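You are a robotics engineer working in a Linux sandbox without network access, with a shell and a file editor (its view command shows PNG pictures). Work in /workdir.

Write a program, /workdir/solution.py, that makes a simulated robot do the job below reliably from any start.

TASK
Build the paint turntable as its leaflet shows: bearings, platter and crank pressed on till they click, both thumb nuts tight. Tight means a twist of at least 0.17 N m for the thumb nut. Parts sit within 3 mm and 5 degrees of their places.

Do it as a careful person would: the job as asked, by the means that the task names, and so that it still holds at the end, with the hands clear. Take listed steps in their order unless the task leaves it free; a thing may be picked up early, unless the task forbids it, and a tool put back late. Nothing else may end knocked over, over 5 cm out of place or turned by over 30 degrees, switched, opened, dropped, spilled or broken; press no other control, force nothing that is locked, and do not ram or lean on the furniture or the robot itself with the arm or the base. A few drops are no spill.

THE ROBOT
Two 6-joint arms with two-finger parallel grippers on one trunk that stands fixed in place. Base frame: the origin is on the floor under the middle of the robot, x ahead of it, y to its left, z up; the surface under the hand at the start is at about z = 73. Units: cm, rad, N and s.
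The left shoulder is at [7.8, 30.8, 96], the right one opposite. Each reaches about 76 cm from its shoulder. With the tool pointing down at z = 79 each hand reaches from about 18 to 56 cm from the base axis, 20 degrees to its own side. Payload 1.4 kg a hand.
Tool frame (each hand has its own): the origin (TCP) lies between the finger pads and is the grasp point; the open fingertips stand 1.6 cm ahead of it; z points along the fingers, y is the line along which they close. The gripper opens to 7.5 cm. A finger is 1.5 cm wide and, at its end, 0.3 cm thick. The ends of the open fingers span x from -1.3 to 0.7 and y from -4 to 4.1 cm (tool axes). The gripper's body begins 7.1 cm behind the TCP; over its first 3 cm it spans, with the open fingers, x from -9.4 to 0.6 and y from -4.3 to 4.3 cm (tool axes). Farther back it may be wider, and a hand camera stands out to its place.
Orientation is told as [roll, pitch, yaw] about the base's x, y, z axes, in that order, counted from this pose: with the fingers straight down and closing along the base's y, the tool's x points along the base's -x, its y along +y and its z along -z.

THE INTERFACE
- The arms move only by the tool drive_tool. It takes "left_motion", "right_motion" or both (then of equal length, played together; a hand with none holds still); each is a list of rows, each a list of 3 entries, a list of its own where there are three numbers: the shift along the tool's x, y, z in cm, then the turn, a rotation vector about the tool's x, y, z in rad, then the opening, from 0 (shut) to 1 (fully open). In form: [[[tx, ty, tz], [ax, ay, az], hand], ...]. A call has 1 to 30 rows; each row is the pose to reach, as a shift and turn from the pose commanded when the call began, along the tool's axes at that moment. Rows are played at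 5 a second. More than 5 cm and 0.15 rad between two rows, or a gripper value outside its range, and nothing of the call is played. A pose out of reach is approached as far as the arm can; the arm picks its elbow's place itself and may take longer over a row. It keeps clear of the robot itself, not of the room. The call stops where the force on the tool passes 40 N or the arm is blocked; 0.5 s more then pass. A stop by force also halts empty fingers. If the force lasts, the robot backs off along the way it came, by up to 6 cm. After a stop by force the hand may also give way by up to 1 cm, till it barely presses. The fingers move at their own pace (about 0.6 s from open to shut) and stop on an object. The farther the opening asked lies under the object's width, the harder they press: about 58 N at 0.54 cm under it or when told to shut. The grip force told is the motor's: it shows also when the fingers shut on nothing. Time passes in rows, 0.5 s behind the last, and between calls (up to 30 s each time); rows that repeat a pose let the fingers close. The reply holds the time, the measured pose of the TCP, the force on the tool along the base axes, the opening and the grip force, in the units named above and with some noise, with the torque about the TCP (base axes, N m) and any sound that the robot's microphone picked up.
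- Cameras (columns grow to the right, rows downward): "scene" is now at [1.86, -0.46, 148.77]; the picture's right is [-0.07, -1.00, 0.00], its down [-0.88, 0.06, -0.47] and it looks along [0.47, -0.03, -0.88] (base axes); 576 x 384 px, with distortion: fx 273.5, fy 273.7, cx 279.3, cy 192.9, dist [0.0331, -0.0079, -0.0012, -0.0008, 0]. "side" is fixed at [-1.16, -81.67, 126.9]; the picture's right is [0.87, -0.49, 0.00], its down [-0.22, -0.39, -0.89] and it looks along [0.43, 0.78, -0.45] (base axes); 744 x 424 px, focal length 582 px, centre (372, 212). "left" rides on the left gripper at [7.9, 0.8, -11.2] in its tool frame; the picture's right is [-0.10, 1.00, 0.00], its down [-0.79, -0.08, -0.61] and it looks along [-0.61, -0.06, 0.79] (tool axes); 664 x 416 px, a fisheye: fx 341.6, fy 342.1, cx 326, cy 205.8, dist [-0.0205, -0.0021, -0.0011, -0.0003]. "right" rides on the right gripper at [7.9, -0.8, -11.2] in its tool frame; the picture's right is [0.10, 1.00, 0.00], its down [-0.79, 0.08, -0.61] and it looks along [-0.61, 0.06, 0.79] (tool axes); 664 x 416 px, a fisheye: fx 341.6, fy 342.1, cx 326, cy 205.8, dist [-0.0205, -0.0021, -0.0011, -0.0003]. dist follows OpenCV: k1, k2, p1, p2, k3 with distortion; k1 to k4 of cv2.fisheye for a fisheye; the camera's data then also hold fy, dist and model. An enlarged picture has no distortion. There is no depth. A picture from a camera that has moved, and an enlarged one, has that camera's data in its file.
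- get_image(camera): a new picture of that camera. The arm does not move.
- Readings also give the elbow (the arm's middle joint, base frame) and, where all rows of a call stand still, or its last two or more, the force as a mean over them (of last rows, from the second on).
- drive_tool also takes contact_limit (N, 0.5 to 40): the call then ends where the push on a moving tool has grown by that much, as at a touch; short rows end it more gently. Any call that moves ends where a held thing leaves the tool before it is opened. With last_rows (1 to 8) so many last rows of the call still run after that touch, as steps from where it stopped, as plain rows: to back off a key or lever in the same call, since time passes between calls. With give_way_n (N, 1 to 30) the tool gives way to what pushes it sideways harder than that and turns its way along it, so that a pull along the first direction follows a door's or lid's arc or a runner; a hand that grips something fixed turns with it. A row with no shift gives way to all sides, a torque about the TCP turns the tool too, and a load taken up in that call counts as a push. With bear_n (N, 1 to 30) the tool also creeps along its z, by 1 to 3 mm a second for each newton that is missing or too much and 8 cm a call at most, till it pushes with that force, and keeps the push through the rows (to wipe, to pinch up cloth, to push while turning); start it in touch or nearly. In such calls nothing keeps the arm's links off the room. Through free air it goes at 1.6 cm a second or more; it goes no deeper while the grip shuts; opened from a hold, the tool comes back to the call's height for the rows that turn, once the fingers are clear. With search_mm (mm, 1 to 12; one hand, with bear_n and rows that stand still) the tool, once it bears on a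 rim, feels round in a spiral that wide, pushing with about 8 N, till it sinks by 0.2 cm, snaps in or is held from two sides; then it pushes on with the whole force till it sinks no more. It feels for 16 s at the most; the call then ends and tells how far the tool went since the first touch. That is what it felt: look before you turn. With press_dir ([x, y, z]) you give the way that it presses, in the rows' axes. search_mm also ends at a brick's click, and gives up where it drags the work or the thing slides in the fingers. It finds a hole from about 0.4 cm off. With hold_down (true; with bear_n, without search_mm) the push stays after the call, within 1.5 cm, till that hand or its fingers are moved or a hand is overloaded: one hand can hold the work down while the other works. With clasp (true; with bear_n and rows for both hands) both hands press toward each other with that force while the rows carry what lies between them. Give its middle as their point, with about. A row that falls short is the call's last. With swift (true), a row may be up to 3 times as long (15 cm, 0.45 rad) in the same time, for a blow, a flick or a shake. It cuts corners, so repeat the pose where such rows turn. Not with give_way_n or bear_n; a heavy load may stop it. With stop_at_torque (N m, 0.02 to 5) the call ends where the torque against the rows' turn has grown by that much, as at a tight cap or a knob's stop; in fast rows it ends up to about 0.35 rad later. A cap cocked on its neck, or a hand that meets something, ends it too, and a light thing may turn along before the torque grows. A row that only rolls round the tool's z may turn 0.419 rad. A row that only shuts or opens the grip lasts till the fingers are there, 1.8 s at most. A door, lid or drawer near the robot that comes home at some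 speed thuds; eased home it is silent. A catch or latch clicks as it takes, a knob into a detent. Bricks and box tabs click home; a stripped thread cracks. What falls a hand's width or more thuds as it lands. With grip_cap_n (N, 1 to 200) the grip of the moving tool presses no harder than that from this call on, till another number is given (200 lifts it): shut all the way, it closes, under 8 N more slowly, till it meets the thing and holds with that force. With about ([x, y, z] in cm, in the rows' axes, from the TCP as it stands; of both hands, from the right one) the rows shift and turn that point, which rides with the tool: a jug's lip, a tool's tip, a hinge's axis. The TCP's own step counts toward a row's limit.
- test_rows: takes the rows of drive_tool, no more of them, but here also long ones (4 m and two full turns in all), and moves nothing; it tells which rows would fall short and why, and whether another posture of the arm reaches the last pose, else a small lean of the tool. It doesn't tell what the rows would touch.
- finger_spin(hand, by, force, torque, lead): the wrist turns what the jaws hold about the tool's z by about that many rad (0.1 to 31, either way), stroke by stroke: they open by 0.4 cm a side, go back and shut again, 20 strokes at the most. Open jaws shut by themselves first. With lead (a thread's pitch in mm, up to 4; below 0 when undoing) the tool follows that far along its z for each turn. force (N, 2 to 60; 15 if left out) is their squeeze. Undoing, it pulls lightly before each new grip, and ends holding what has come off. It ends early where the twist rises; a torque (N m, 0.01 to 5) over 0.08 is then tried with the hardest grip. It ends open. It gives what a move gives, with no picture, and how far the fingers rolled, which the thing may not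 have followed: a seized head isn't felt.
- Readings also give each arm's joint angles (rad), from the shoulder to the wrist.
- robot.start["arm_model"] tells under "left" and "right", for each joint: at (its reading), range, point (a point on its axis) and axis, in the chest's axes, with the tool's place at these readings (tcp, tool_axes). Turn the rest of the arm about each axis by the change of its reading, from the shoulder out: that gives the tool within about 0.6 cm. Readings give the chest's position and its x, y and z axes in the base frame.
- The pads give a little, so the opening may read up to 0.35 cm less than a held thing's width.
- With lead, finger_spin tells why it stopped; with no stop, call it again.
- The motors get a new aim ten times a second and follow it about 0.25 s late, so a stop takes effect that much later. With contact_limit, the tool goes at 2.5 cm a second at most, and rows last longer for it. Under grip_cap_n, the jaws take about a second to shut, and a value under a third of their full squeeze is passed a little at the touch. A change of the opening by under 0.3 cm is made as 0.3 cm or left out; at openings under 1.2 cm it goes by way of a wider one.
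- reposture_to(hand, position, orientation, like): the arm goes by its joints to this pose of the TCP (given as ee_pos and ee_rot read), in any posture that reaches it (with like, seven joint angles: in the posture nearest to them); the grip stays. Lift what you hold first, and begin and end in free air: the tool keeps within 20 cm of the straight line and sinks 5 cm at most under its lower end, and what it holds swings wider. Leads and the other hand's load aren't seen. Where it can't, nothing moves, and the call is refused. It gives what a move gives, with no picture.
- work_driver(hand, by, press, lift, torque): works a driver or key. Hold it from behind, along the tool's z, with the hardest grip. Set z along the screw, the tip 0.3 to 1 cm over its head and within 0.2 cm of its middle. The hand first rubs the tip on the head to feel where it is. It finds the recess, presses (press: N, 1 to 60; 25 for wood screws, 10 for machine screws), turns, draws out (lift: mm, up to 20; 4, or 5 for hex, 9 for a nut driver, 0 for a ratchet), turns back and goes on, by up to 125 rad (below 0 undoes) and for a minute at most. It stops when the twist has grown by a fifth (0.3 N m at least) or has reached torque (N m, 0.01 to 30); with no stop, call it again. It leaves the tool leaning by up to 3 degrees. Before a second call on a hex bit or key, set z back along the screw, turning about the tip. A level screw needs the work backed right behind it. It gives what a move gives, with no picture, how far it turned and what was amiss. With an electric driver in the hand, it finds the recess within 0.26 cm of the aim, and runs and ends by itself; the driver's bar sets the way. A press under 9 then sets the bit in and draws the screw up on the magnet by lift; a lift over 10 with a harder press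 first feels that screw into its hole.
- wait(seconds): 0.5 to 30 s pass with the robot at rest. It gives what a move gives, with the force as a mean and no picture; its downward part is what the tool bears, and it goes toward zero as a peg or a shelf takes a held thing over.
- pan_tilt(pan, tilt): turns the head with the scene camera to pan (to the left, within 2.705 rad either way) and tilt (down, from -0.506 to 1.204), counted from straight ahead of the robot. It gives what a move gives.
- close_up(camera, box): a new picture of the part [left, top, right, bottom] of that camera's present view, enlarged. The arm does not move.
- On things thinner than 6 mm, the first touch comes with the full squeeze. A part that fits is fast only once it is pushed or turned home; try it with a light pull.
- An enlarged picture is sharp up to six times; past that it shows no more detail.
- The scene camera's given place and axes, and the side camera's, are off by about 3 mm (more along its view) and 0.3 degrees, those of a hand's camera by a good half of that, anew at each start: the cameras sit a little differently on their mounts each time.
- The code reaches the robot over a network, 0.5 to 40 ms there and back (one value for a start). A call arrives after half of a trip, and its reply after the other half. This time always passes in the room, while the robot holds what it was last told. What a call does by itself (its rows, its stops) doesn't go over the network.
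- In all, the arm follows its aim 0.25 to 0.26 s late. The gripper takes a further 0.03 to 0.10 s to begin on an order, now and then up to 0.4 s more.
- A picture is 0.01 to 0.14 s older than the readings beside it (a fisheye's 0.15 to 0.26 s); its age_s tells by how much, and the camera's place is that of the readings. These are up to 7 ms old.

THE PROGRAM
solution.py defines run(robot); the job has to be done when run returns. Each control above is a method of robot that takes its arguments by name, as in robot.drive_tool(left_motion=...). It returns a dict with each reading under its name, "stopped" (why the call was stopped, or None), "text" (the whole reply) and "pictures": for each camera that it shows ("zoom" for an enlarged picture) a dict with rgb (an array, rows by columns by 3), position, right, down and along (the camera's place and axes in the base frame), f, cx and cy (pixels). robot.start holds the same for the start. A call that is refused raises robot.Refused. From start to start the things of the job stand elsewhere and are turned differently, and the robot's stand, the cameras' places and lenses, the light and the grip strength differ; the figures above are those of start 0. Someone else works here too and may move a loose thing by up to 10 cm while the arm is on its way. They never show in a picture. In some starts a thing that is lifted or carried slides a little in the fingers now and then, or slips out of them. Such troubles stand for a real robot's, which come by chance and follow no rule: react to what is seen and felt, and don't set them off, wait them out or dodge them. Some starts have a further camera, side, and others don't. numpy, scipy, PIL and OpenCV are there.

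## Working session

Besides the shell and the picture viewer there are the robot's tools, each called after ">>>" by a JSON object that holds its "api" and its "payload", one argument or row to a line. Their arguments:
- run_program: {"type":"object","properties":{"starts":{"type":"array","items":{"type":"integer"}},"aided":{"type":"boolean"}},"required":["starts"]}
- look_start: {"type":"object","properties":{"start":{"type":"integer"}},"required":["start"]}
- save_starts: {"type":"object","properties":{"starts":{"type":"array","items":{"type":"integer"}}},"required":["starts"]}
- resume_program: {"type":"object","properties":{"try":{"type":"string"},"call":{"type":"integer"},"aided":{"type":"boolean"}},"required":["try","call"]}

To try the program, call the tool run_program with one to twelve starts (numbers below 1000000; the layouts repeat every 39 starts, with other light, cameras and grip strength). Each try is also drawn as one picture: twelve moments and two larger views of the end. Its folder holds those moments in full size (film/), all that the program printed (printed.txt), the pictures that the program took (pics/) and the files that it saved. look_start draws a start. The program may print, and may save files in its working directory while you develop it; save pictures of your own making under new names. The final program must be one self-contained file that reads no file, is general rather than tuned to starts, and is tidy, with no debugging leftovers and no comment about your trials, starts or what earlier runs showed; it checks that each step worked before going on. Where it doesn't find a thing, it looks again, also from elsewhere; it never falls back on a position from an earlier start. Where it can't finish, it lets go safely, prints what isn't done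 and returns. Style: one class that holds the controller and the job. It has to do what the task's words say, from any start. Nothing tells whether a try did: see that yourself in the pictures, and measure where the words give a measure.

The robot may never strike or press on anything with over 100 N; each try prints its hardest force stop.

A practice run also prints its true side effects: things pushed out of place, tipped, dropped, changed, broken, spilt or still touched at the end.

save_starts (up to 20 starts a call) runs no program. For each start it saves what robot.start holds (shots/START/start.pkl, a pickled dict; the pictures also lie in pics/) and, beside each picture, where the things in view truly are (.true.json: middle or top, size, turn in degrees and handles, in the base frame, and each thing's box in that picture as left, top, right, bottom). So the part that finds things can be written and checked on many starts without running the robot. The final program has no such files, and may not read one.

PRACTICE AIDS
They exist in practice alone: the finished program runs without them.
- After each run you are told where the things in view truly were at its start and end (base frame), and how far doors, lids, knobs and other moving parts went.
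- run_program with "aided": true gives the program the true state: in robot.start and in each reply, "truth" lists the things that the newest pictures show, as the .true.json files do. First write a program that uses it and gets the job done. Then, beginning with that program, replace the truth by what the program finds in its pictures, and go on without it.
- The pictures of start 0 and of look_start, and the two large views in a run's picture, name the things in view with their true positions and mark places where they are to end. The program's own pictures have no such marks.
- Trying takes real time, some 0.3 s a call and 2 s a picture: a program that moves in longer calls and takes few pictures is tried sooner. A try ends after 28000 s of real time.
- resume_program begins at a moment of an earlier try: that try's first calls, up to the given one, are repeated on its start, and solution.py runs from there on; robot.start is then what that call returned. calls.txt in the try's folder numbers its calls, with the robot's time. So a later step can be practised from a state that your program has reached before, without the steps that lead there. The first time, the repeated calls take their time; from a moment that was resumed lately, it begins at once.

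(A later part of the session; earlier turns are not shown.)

```bash
cd /workdir && ls && wc -l src/*.py dev/*.py && cat mk.sh
```

```text
__pycache__
dev
mk.sh
mont.py
pics
runs
sheet.py
shots
solution.py
src
start0
sub.py
summ.py
summ2.py
   162 src/10_geometry.py
    58 src/20_shapes.py
    75 src/25_parts.py
   209 src/30_vision.py
   159 src/35_survey.py
    90 src/40_planning.py
   263 src/50_control.py
   163 src/60_handling.py
    26 dev/c1.py
    34 dev/c2.py
    25 dev/c3.py
    19 dev/c4.py
    18 dev/c5.py
    26 dev/c6.py
    34 dev/c7.py
    13 dev/c8.py
     9 dev/c9.py
    58 dev/dims.py
    31 dev/e1.py
    33 dev/e2.py
    34 dev/e3.py
    35 dev/e4.py
    42 dev/e5.py
    14 dev/e6.py
    27 dev/e7.py
    33 dev/e8.py
    25 dev/kin0.py
    48 dev/lib0.py
    28 dev/load.py
    13 dev/t1.py
    14 dev/t10.py
    46 dev/t11.py
    13 dev/t12.py
    18 dev/t13.py
    13 dev/t14.py
    24 dev/t2.py
    42 dev/t3.py
    10 dev/t4.py
     5 dev/t5.py
    14 dev/t6.py
    16 dev/t7.py
    19 dev/t8.py
    15 dev/t9.py
    72 dev/vis0.py
    91 dev/wrap.py
    13 dev/x1.py
    19 dev/x2.py
  2248 total
#!/bin/sh
# mk.sh [dev script]: builds solution.py from src (with the dev wrapper and script if one is given)
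cd /workdir
if [ -n "$1" ]; then cat src/[1-8]*.py dev/wrap.py "$1" > solution.py; else cat src/*.py > solution.py; fi
python -m py_compile solution.py
```

```bash
cd /workdir && cat src/10_geometry.py src/20_shapes.py
```

```text
"""Builds the paint turntable: bearings, gears, sleeves, cover, thumb nuts, platter and crank.

Units are cm, rad, N and s. A pose is a 4 x 4 matrix; a shape is a list of convex pieces, each an array of corners.
"""
from types import SimpleNamespace

import cv2
import numpy as np
from scipy.optimize import least_squares
from scipy.spatial import ConvexHull
from scipy.spatial.transform import Rotation

DEG = np.pi / 180
TABLE = 73.0
UP = np.array([0.0, 0.0, 1.0])
JOINTS = [0, 1, 3, 4, 5, 6]
PARK = np.array([-1.35, 0.05, 1.8, 1.15, np.pi / 2, 0])
STIFFNESS = np.array([8000, 8000, 8000, 1000, 1000, 1000.0])
inv = np.linalg.inv
norm = np.linalg.norm


# ---------------------------------------------------------------- poses

def pose(shift=(0, 0, 0), turn=(0, 0, 0)):
    """The pose with this origin and this rotation vector."""
    result = np.eye(4)
    result[:3, :3] = cv2.Rodrigues(np.asarray(turn, float))[0]
    result[:3, 3] = shift
    return result


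def spin(angle):
    return pose(turn=(0, 0, angle))


def lifted(place, height):
    return pose((0, 0, height)) @ place


def twist(place):
    """Origin and rotation vector of a pose, as six numbers."""
    return np.r_[place[:3, 3], Rotation.from_matrix(place[:3, :3]).as_rotvec()]


def apply(place, points):
    return np.asarray(points, float) @ place[:3, :3].T + place[:3, 3]


def heading(place):
    return np.arctan2(place[1, 0], place[0, 0])


def lean(place):
    """The angle between a pose's z axis and the vertical."""
    return np.arccos(np.clip(place[2, 2], -1, 1))


def wrap(angle, period=2 * np.pi):
    return (angle + period / 2) % period - period / 2


def level(place):
    """A pose set upright where it is."""
    return pose(place[:3, 3]) @ spin(heading(place))


def swung(place):
    """A pose with the same origin and z axis, but not turned about that axis."""
    axis = np.cross(UP, place[:3, 2]) + [1e-12, 0, 0]
    return pose(place[:3, 3], axis / norm(axis) * lean(place))


def between(first, last, count):
    """Poses along the straight line and the shortest turn from one pose to another."""
    shift, turn = last[:3, 3] - first[:3, 3], twist(inv(first) @ last)[3:]
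    return np.array([pose(share * shift) @ first @ pose(turn=share * turn) for share in np.linspace(0, 1, count)])


def tool_pose(point, yaw, tilt):
    """Fingers down, then tipped forward by tilt about their closing line, then turned by yaw."""
    return pose(point) @ spin(yaw) @ pose(turn=(0, np.pi - tilt, 0))


# ---------------------------------------------------------------- the arms' kinematics

def forward(arm, angles):
    """Tool poses and Jacobians for one set of joint angles or an array of them."""
    angles = np.asarray(angles, float)
    link = np.broadcast_to(np.eye(4), angles.shape[:-1] + (4, 4))
    axes, points = [], []
    for joint in range(6):
        axes.append(link[..., :3, :3] @ arm.axes[joint])
        points.append(link[..., :3, :3] @ arm.points[joint] + link[..., :3, 3])
        angle = (angles[..., joint] - arm.zero[joint])[..., None, None]
        screw = arm.screws[joint]
        link = link @ (np.eye(4) + np.sin(angle) * screw + (1 - np.cos(angle)) * (screw @ screw))
    tool = link @ arm.tool
    axes, points = np.stack(axes, -1), np.stack(points, -1)
    return tool, np.concatenate([np.cross(axes, tool[..., :3, 3:] - points, axis=-2), axes], -2)


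def solve_joints(arm, tools, guess=None, offset=0):
    """Joint readings for an array of tool poses, and how far each set stays inside the joints' ranges.

    offset is what the true angles exceed the readings by.
    """
    tools = np.asarray(tools).reshape(-1, 4, 4)
    if guess is None:
        wrist = tools[:, :3, 3] - 24 * tools[:, :3, 2] - arm.points[0]
        bearing = np.arctan2(wrist[:, 1], wrist[:, 0])
        yaw = np.arctan2(-tools[:, 0, 1], tools[:, 1, 1])
        angles = np.tile([0, 0.7, 1.7, 0.6, np.pi / 2, 0], (len(tools), 1))
        angles[:, 0] = bearing * arm.axes[0, 2]
        angles[:, 5] = wrap(yaw - bearing) * -arm.axes[0, 2]
    else:
        angles = np.broadcast_to(guess, (len(tools), 6)).copy()
    for _ in range(25):
        now, jacobian = forward(arm, angles + offset)
        turn = Rotation.from_matrix(tools[:, :3, :3] @ now[:, :3, :3].transpose(0, 2, 1)).as_rotvec()
        error = np.c_[tools[:, :3, 3] - now[:, :3, 3], turn]
        if np.abs(error).max() < 1e-5:
            break
        step = np.linalg.solve(jacobian, error[..., None])[..., 0]
        angles += step / np.maximum(1, np.abs(step).max(1, keepdims=True) / 0.35)
        angles[:, 2] = np.maximum(angles[:, 2], 0.3)
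    room = np.minimum(angles - arm.limits[:, 0], arm.limits[:, 1] - angles).min(1)
    return angles, np.where(np.abs(error).max(1) < 1e-3, room, -1)


def make_arm(name, start):
    """The kinematic model and the controller's state of one arm."""
    model, chest = start['arm_model'][name], np.array(start['chest position'])
    axes = np.array(model['axis'])[JOINTS]
    axes /= norm(axes, axis=1, keepdims=True)
    points = np.array(model['point'])[JOINTS] + chest
    screws = np.zeros((6, 4, 4))
    screws[:, :3, :3] = np.cross(np.eye(3), axes[:, None])
    screws[:, :3, 3] = np.cross(points, axes)
    tool = pose(np.array(model['tcp']) + chest, Rotation.from_matrix(np.array(model['tool_axes']).T).as_rotvec())
    limits = np.array(model['range'])[JOINTS]
    limits[2, 0] = 0.42
    zero = np.array(model['at'])[JOINTS]
    return SimpleNamespace(name=name, axes=axes, points=points, screws=screws, tool=tool, limits=limits, zero=zero,
                           read=zero.copy(), aim=zero.copy(), offset=np.zeros(6), sag=np.zeros(6),
                           friction=np.array([0.42, 1.35, 0.9, 0.7, 0.7, 0.6]) * DEG,
                           breakaway=np.array([0.8, 2.0, 1.4, 1.15, 1.15, 0.9]) * DEG,
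                           opening=7.5, width=7.5, mount=None, calibrated=False, held=None, grip=None)


def joint_offsets(arm, seen, prior):
    """The offsets that make (readings, pose in the tool's frame) of a level thing agree, and that thing's pose."""
    def placed(values):
        return prior @ pose((*values[6:8], 0), (0, 0, values[8]))

    def misses(values):
        views = [twist(inv(placed(values)) @ forward(arm, read + values[:6])[0] @ local) for read, local in seen]
        return np.r_[(np.array(views) / [0.12, 0.12, 0.12, 0.012, 0.005, 0.005]).ravel(),
                     values / ([2.5 * DEG] * 6 + [0.4, 0.4, 0.01])]

    values = least_squares(misses, np.r_[arm.offset, 0, 0, 0], loss='soft_l1', f_scale=2).x
    return values[:6], placed(values)
# ---------------------------------------------------------------- shapes

def ring(radius, z, x=0.0, corners=40):
    angles = np.arange(corners) * 2 * np.pi / corners
    return np.c_[x + radius * np.cos(angles), radius * np.sin(angles), np.full(corners, float(z))]


def turned(*profile, x=0.0, corners=40):
    """A convex solid of revolution from (radius, height) pairs."""
    return np.vstack([ring(radius, z, x, corners) for radius, z in profile])


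def block(xs, ys, zs):
    return np.array([[x, y, z] for x in xs for y in ys for z in zs], float)


def skin(pieces, spacing):
    """Points spread over the faces of convex pieces."""
    points = []
    for piece in pieces:
        for triangle in piece[ConvexHull(piece).simplices]:
            count = int(norm(triangle - np.roll(triangle, 1, 0), axis=1).max() / spacing) + 1
            shares = np.array([[i, j, count - i - j] for i in range(count + 1) for j in range(count + 1 - i)])
            points.append(shares @ triangle / count)
    points = np.vstack(pieces + points)
    return points[np.unique(np.round(points / spacing), axis=0, return_index=True)[1]]


def patch(pieces, tone, behind=()):
    """An area of one colour: its pieces, the tone that is higher inside than outside, and pieces that may hide it."""
    return SimpleNamespace(pieces=pieces, tone=tone, behind=list(behind))


BLUE, GREEN, YELLOW = np.array([-1, 0, 1.0]), np.array([-0.5, 1, -0.5]), np.array([0.5, 0.5, -1])
RED, DARK, PALE, ANY = np.array([1, -1.0, 0]), np.full(3, -0.25), np.array([-0.9, 0.1, 1.1]), np.zeros(3)

FINGER = [np.array([[x, y, z] for x, ys, z in corners for y in ys]) for corners in (
    [(0.62, (0, 0.28), 1.6), (-0.52, (0, 0.28), 1.6), (0.63, (0, 0.77), -1.13), (-2.96, (0.07, 0.55), -1.13)],
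    [(0.63, (0, 0.77), -1.13), (-2.96, (0.07, 0.55), -1.13), (0.64, (0.19, 2.42), -5.1), (-5, (0.14, 2.2), -5.1)])]
FINGER_WEB = [np.array([[x, y, z] for x, ys, z in corners for y in ys]) for corners in (
    [(-0.58, (0, 0.28), 1.6), (-2.7, (0.1, 0.5), -0.3), (-5, (0.2, 1.0), -2.3), (-5, (0.2, 2.2), -5.1)],
    [(-5, (0.2, 1.0), -2.3), (-9.9, (0.2, 2.0), -4.1), (-9.9, (0.2, 2.4), -7), (0.6, (0.2, 2.4), -7),
     (0.6, (0.2, 2.4), -5.1)])]
PALM = [block((-10, 0.7), (-4.3, 4.3), (-8.6, -5.9)), turned((3.1, -8.6), (4.2, -28), x=-4.4, corners=12)]
CAMERA = [block((7.3, 10.3), (-2.2, 2.2), (-13.8, -10.8)), block((-1, 8), (-1.3, 1.3), (-12.9, -12))]
STAND = [block((0, 15.3), (-43, 43), (0, 89.5))]
PAD = np.array([0.1, 0, 1.15])
FINGER_SKIN = np.vstack([skin(FINGER[:1], 0.5), skin(FINGER[1:] + FINGER_WEB, 1.2)])
BODY_SKIN = skin(PALM + CAMERA, 2.0)


def fingers(width):
    return [(piece + [0, width / 2, 0]) * [1, side, 1] for piece in FINGER for side in (1, -1)]


def hand_points(width):
    finger = FINGER_SKIN + [0, width / 2, 0]
    return np.vstack([finger, finger * [1, -1, 1], BODY_SKIN])
```

```bash
cd /workdir && cat src/25_parts.py src/30_vision.py
```

```text
# ---------------------------------------------------------------- the kit; each part's origin is the middle of its foot

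def gear_pieces(teeth, hexagon):
    pitch = teeth / 10
    tooth = np.array([[pitch + x, side * y, z] for side in (1, -1) for x, y, zs in (
        (-0.28, 0.126, (1.0, 1.89)), (-0.02, 0.14, (1.0, 1.89)), (0.2, 0.03, (1.0, 1.89)),
        (0.12, 0.015, (0.82, 2.07)), (-0.28, 0.025, (0.82, 2.07))) for z in zs])
    pieces = [turned((0.39, 0), (0.49, 0.1), (0.49, 0.82)), turned((pitch - 0.26, 0.82), (pitch - 0.26, 2.07))]
    if hexagon:
        pieces += [turned((0.59, 2.07), (0.59, 3.33)), turned((0.58, 3.33), (0.58, 4.38), (0.36, 4.65), corners=6)]
    else:
        pieces += [turned((0.59, 2.07), (0.59, 3.15), (0.42, 3.37))]
    return pieces + [apply(spin(2 * np.pi * k / teeth), tooth) for k in range(teeth)]


def kind(name, pieces, patches, spot, colour, least, period=0.0, bulk=None):
    """A sort of part.

    spot is the length, width and height of the area that shows it up, colour its ranges of yellow, red and dark
    against the table, least the lowest score of a fit that counts as a find, and period the turn after which it
    looks the same (0 if it is round).
    """
    corners = np.vstack(pieces)
    return SimpleNamespace(name=name, pieces=pieces, patches=patches, spot=spot, colour=np.array(colour), least=least,
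                           period=period, bulk=bulk or pieces, corners=corners, height=corners[:, 2].max(),
                           middle=(corners.min(0) + corners.max(0)) / 2)


def gear_kind(name, teeth, hexagon, tone, colour):
    pieces = gear_pieces(teeth, hexagon)
    bulk = [turned((teeth / 10 + 0.2, 0.82), (teeth / 10 + 0.2, 2.07)), turned((0.6, 0), (0.6, 4.65 if hexagon else 3.37))]
    return kind(name, pieces, [patch(pieces, tone)], (teeth / 5, teeth / 5, 1.6), colour, 0.36, 2 * np.pi / teeth, bulk)


POCKETS, STUDS = (-4.27, 0.40, 3.85), (-9.46, 9.46)
GREY, BRASS = [(-0.5, -0.15), (-0.2, 0), (-0.6, 0.15)], [(0.2, 3), (-0.1, 0.32), (-0.5, 1.2)]
PLATE = [block((-11.25, 11.25), (-3, 3), (-1.4, 0))]
POSTS = [turned((0.3, 0), (0.3, 4.0), (0.2, 4.1), x=x, corners=16) for x in STUDS]
BASE = kind('base', PLATE + POSTS,
            [patch([PLATE[0][1::2]], PALE, POSTS), patch([ring(1.42, 0, x) for x in POCKETS], ANY, POSTS), patch(POSTS, ANY)],
            (22.5, 6, 1.4), GREY, 0.25, 2 * np.pi)
RACE = [turned((1.23, 0), (1.3, 0.07), (1.3, 0.73), (1.23, 0.8))]
BEARING = kind('bearing', RACE, [patch([ring(1.105, 0.79)], RED), patch([ring(0.72, 0.79)], -RED), patch(RACE, ANY)],
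               (2.3, 2.3, 0.8), [(-0.3, 0.6), (0.2, 2), (-0.3, 1)], 0.3)
GEARS = [gear_kind('blue gear', 26, True, BLUE, [(-3, -0.6), (-2, -0.2), (-0.2, 2)]),
         gear_kind('yellow gear', 20, False, YELLOW, [(0.35, 3), (-0.15, 0.2), (-0.5, 1.2)]),
         gear_kind('green gear', 14, True, GREEN, [(-0.45, 1.2), (-3, -0.4), (0, 2)])]
TUBE = [turned((0.74, 0), (0.79, 0.05), (0.79, 1.95), (0.74, 2))]
SLEEVE = kind('sleeve', TUBE, [patch(TUBE, DARK)], (1.8, 1.8, 1.2), [(-0.7, 0.9), (-0.3, 0.16), (0.45, 3)], 0.42)
PANE = [block((-10.65, 10.65), (-1.62, 1.62), (0, 0.8))]
BORES = [ring(0.62, 0.5, x) for x in POCKETS]
COVER = kind('cover', PANE, [patch(PANE, BLUE), patch(BORES, -BLUE)], (21.3, 3.4, 1.8),
             [(-0.6, -0.15), (-0.4, -0.15), (-0.4, 0.4)], 0.25, 2 * np.pi)
KNOB = [turned((1.12, 0.34), (1.2, 0.42), (1.2, 1.32), (1.12, 1.4)), turned((0.74, 0), (0.74, 0.34))]
NUT = kind('thumb nut', KNOB, [patch(KNOB, YELLOW), patch([ring(0.41, 1.4)], ANY)], (2.5, 2.5, 0.9), BRASS, 0.5)
DISC = [turned((2.67, 1.2), (2.77, 1.3), (2.77, 2.0), (2.67, 2.1)), turned((1.1, 0), (1.1, 1.2))]
PLATTER = kind('platter', DISC, [patch(DISC, PALE), patch([ring(2.485, 2.1)], DARK), patch([ring(2.39, 2.1)], -DARK)],
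               (5.6, 5.6, 1.8), GREY, 0.24)
LEVER = [turned((0.94, 0), (1, 0.06), (1, 1.54), (0.94, 1.6)),
         np.vstack([block((0.5, 3.46), (-0.58, 0.58), (0, 0.8)), block((0.5, 3.46), (-0.64, 0.64), (0.06, 0.74))])]
HANDLE = [turned((0.63, 0.8), (0.63, 2.82), (0.45, 3), x=2.8)]
CRANK = kind('crank', LEVER + HANDLE, [patch(LEVER, RED, HANDLE), patch(HANDLE, DARK, LEVER)], (4, 4, 1),
             [(-0.2, 1.3), (0.5, 3), (0, 2)], 0.55, 2 * np.pi)
KIT = [BASE, COVER, *GEARS, PLATTER, CRANK, BEARING, BEARING, BEARING, SLEEVE, SLEEVE, NUT, NUT]

# How each part is gripped: the lowest height for the fingertips, the width between the pads, the places along the
# part's x, the headings of the hand (all for a round grip), and the lean from which the part still settles upright.
for kinds, floor, width, places, headings, settles in (
        ([BEARING], 0.22, 2.6, [0], None, 30), (GEARS, 2.25, 1.18, [0], None, 36), ([SLEEVE], 0.7, 1.58, [0], None, 10),
        ([COVER], 0.05, 3.24, [0, -2, 2, -4, 4], [0, np.pi], 5), ([NUT], 0.45, 2.4, [0], None, 15),
        ([PLATTER], 1.1, 5.54, [0], None, 12), ([CRANK], 0.35, 4.46, [1.23], [np.pi / 2, -np.pi / 2], 20)):
    for each in kinds:
        each.hold = SimpleNamespace(floor=floor, width=width, places=places, headings=headings, settles=settles * DEG)
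# ---------------------------------------------------------------- fitting a shape to a picture

def make_view(picture, camera):
    """An enlarged (undistorted) picture with the pose of its camera."""
    return SimpleNamespace(image=cv2.GaussianBlur(picture['rgb'].astype(np.float32), (0, 0), 0.7), camera=camera,
                           f=float(picture['f']), centre=np.array([picture['cx'], picture['cy']], float))


def camera_of(picture):
    axes = np.array([picture['right'], picture['down'], picture['along']]).T
    return pose(picture['position'], Rotation.from_matrix(axes).as_rotvec())


def shrunk(view, factor):
    if factor > 0.8:
        return view
    image = cv2.resize(view.image, None, fx=factor, fy=factor, interpolation=cv2.INTER_AREA)
    return SimpleNamespace(image=image, camera=view.camera, f=view.f * factor, centre=(view.centre + 0.5) * factor - 0.5)


def window(view, points, margin):
    """The part of a view that shows these points and so many cm around them."""
    points = apply(inv(view.camera), points)
    flat, size = pixels(view, points), np.array(view.image.shape[1::-1])
    pad = margin * view.f / max(np.median(points[:, 2]), 5) + 16
    low = np.clip(flat.min(0) - pad, 0, size - 32).astype(int)
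    high = np.clip(flat.max(0) + pad, low + 32, size).astype(int)
    return SimpleNamespace(image=view.image[low[1]:high[1], low[0]:high[0]], camera=view.camera, f=view.f,
                           centre=view.centre - low)


def pixels(view, points):
    """Where points given in the camera's frame appear."""
    return view.centre + view.f * points[..., :2] / np.maximum(points[..., 2:], 0.5)


def ray_to_level(view, pixel, height):
    """The point at this height that appears at this pixel."""
    ray = view.camera[:3, :3] @ np.r_[(pixel - view.centre) / view.f, 1]
    return view.camera[:3, 3] + ray * (height - view.camera[2, 3]) / ray[2]


def tone_of(colours, tone):
    """A weighted sum of the colours' logarithms; its steps do not depend on colour cast or exposure."""
    return np.log(colours + 12) @ np.asarray(tone, np.float32)


def sample(image, places):
    places = places.astype(np.float32)
    return cv2.remap(image, places[..., 0], places[..., 1], cv2.INTER_LINEAR, borderMode=cv2.BORDER_REPLICATE)


def paint(view, place, pieces, mask=None):
    """Draws pieces into a mask. Returns it with the corners of each piece's outline, in the camera's frame."""
    if mask is None:
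        mask = np.zeros(view.image.shape[:2], np.uint8)
    to_camera, loops = inv(view.camera) @ place, []
    for piece in pieces:
        corners = apply(to_camera, piece)
        flat = pixels(view, corners).astype(np.float32)
        order = cv2.convexHull(flat, returnPoints=False)[:, 0]
        cv2.fillConvexPoly(mask, np.round(flat[order] * 16).astype(np.int32), 1, cv2.LINE_8, 4)
        loops.append(corners[order])
    return mask, loops


def outline(view, place, patches, hidden=None):
    """Points on the visible borders of a thing's patches: camera-frame points, outward normals and tones."""
    height, width = view.image.shape[:2]
    found = []
    for patch in patches:
        mask, loops = paint(view, place, patch.pieces)
        begin, end = np.vstack(loops), np.vstack([np.roll(loop, -1, 0) for loop in loops])
        length = np.r_[0, np.cumsum(norm(end - begin, axis=1))]
        step = max(2.5 * np.median(begin[:, 2]) / view.f, length[-1] / (150 + 40 * len(loops)))
        along = np.arange(step / 2, length[-1], step)
        side = np.searchsorted(length, along) - 1
        share = (along - length[side]) / (length[side + 1] - length[side])
        points = begin[side] + share[:, None] * (end - begin)[side]
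        flat = pixels(view, points)
        tangent = pixels(view, points + 1e-3 * (end - begin)[side]) - flat
        normal = tangent[:, ::-1] * [1, -1] / (norm(tangent, axis=1, keepdims=True) + 1e-12)
        keep = (flat > 3).all(1) & (flat < [width - 4, height - 4]).all(1) & (points[:, 2] > 2)
        points, flat, normal = points[keep], flat[keep], normal[keep]
        cover = paint(view, place, patch.behind, None if hidden is None else hidden.copy())[0]
        outer, inner = (np.round(flat + shift * normal).astype(int)[:, ::-1].T for shift in (2, -2))
        keep = (mask[tuple(outer)] | cover[tuple(outer)] | cover[tuple(inner)]) == 0
        found.append(np.c_[points, normal, np.tile(patch.tone, (len(points), 1))][keep])
    found = np.vstack(found)
    return found[:, :3], found[:, 3:5], found[:, 5:]


def find_edges(view, flat, normal, tones, reach):
    """For each border point, the offset along its normal of the best edge and that edge's strength (0 to 1)."""
    offsets = np.arange(-reach - 2, reach + 2.01, 0.5)
    colours = sample(view.image, flat[:, None] + offsets[:, None] * normal[:, None])
    tone = np.einsum('ijk,ik->ij', np.log(colours + 12), tones)
    slope = norm(colours[:, 2:-4] - colours[:, 4:-2], axis=2) + norm(colours[:, 1:-5] - colours[:, 5:-1], axis=2)
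    drop = np.maximum(tone[:, :-6] - tone[:, 6:], 0)
    drop = np.where(tones.any(1)[:, None], drop, slope / 250)
    strength = drop / (drop + 0.12) * slope / (slope + 12)
    offsets = offsets[3:-3]
    peak = (slope[:, 1:-1] >= slope[:, :-2]) & (slope[:, 1:-1] > slope[:, 2:])
    best = np.argmax(peak * (strength * np.exp(-0.5 * (offsets / reach) ** 2))[:, 1:-1], 1) + 1
    rows = np.arange(len(flat))
    before, top, after = (slope[rows, best + k] for k in (-1, 0, 1))
    fine = np.clip(0.5 * (before - after) / np.minimum(before - 2 * top + after, -1e-6), -1, 1)
    return offsets[best] + 0.5 * fine, strength[rows, best] * peak[rows, best - 1]


def refine(view, place, patches, prior, spread, hidden=None, reaches=(5, 3, 2, 2)):
    """Moves a pose until the outline lies on the picture's edges, weighed against a prior pose.

    spread holds the prior's standard deviations along and about its own axes.
    Returns the pose, the share of the outline that edges bear out, and the number of border points seen.
    """
    score, count = 0.0, 0
    for reach in reaches:
        points, normal, tones = outline(view, place, patches, hidden)
        if len(points) < 12:
            return place, 0.0, 0
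        offset, strength = find_edges(view, pixels(view, points), normal, tones, reach)
        goal = (pixels(view, points) * normal).sum(1) + offset
        local = apply(inv(place) @ view.camera, points)
        for _ in range(4):
            to_camera = inv(view.camera) @ place
            points = apply(to_camera, local)
            miss = goal - (pixels(view, points) * normal).sum(1)
            pull = np.c_[normal, -(normal * points[:, :2]).sum(1) / points[:, 2]] * (view.f / points[:, 2:])
            pull = pull @ to_camera[:3, :3]
            jacobian = np.c_[pull, np.cross(local, pull)]
            weight = strength / (1 + (miss / (0.3 * reach)) ** 2) / (0.4 * reach ** 2)
            stiffness = 1 / np.asarray(spread) ** 2
            step = np.linalg.solve(jacobian.T @ (jacobian * weight[:, None]) + np.diag(stiffness),
                                   jacobian.T @ (weight * miss) - stiffness * twist(inv(prior) @ place))
            place = place @ pose(step[:3], step[3:])
        score, count = float(np.mean(strength * np.exp(-0.5 * (miss / 0.9) ** 2))), len(points)
    return place, score, count


def slide(view, place, patches, reach, hidden=None):
    """The shift across the line of sight, up to reach, that puts the outline best on the picture's edges."""
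    points, normal, tones = outline(view, place, patches, hidden)
    if len(points) < 12:
        return place, 0.0
    depth = np.median(points[:, 2])
    span = int(reach * view.f / depth) + 1
    flat = np.round(pixels(view, points)).astype(int)
    low, high = flat.min(0), flat.max(0) + 1
    pad = span + 3
    around = cv2.copyMakeBorder(view.image, pad, pad, pad, pad, cv2.BORDER_REPLICATE)
    around = cv2.GaussianBlur(around[low[1]:high[1] + 2 * pad, low[0]:high[0] + 2 * pad], (0, 0), 0.9)
    total = np.zeros((2 * span + 1, 2 * span + 1), np.float32)
    for tone in np.unique(tones[tones.any(1)], axis=0):
        shade = tone_of(around, tone)
        field = np.dstack([cv2.Sobel(shade, -1, 1, 0), cv2.Sobel(shade, -1, 0, 1)])[3:-3, 3:-3]
        field /= norm(field, axis=2, keepdims=True) + 0.25
        template = np.zeros((high[1] - low[1], high[0] - low[0], 2), np.float32)
        chosen = (tones == tone).all(1)
        np.add.at(template, tuple((flat[chosen] - low)[:, ::-1].T), -normal[chosen])
        total += cv2.matchTemplate(field, template, cv2.TM_CCORR) / len(points)
    shifts = np.arange(-span, span + 1)
    total *= 1 - 0.15 * (shifts ** 2 + shifts[:, None] ** 2) / span ** 2
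    _, score, _, best = cv2.minMaxLoc(total)
    shift = view.camera[:3, :3] @ np.r_[(np.array(best) - span) * depth / view.f, 0]
    return pose(shift) @ place, score


def fit(view, guesses, patches, reach, spread, blockers=()):
    """The best fit of a thing among guesses that may be off by reach. blockers are (pose, pieces) in the way."""
    depth = apply(inv(view.camera), guesses[0][:3, 3])[2]
    corners = np.vstack([piece for patch in patches for piece in patch.pieces])
    view = window(view, np.vstack([apply(guess, corners) for guess in guesses]), reach + 0.3)
    levels = [shrunk(view, depth / view.f / size) for size in (0.07, 0.03)] + [view]
    masks = []
    for each in levels:
        mask = np.zeros(each.image.shape[:2], np.uint8)
        for place, pieces in blockers:
            paint(each, place, pieces, mask)
        margin = 2 * int(0.08 * each.f / depth + 1) + 1
        masks.append(cv2.dilate(mask, np.ones((margin, margin), np.uint8)))
    slid = sorted(((*slide(levels[0], guess, patches, reach, masks[0]), guess) for guess in guesses),
                  key=lambda entry: -entry[1])
    rough = [(*refine(levels[0], place, patches, guess, spread, masks[0], (4, 2.5, 2)), guess)
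             for place, _, guess in slid[:4]]
    place, score, count, guess = max(rough, key=lambda entry: entry[1])
    for k in (1, 2):
        if levels[k] is not levels[k - 1] and levels[k].f > levels[k - 1].f:
            place, score, count = refine(levels[k], place, patches, guess, spread, masks[k], (3, 2, 2))
    return SimpleNamespace(place=place, score=score, count=count)


def mosaic(pictures):
    """Joins enlarged pictures from one resting camera into one view."""
    f = float(np.mean([picture['f'] for picture in pictures]))
    sizes = [np.array(picture['rgb'].shape[1::-1]) for picture in pictures]
    centres = [np.array([picture['cx'], picture['cy']]) for picture in pictures]
    low = np.min([-centre * f / picture['f'] for centre, picture in zip(centres, pictures)], 0)
    high = np.max([(size - centre) * f / picture['f'] for size, centre, picture in zip(sizes, centres, pictures)], 0)
    size = tuple(int(extent) for extent in high - low)
    total = np.zeros(size[::-1] + (4,), np.float32)
    for centre, picture in zip(centres, pictures):
        rows, columns = (np.minimum(np.arange(n), np.arange(n)[::-1]) for n in picture['rgb'].shape[:2])
        weight = np.outer(rows, columns)[..., None].astype(np.float32)
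        scale = f / picture['f']
        total += cv2.warpAffine(np.dstack([picture['rgb'] * weight, weight]), np.c_[scale * np.eye(2), -low - scale * centre], size)
    joined = {'rgb': total[..., :3] / np.maximum(total[..., 3:], 1e-3), 'f': f, 'cx': -low[0], 'cy': -low[1]}
    return make_view(joined, camera_of(pictures[0]))
```

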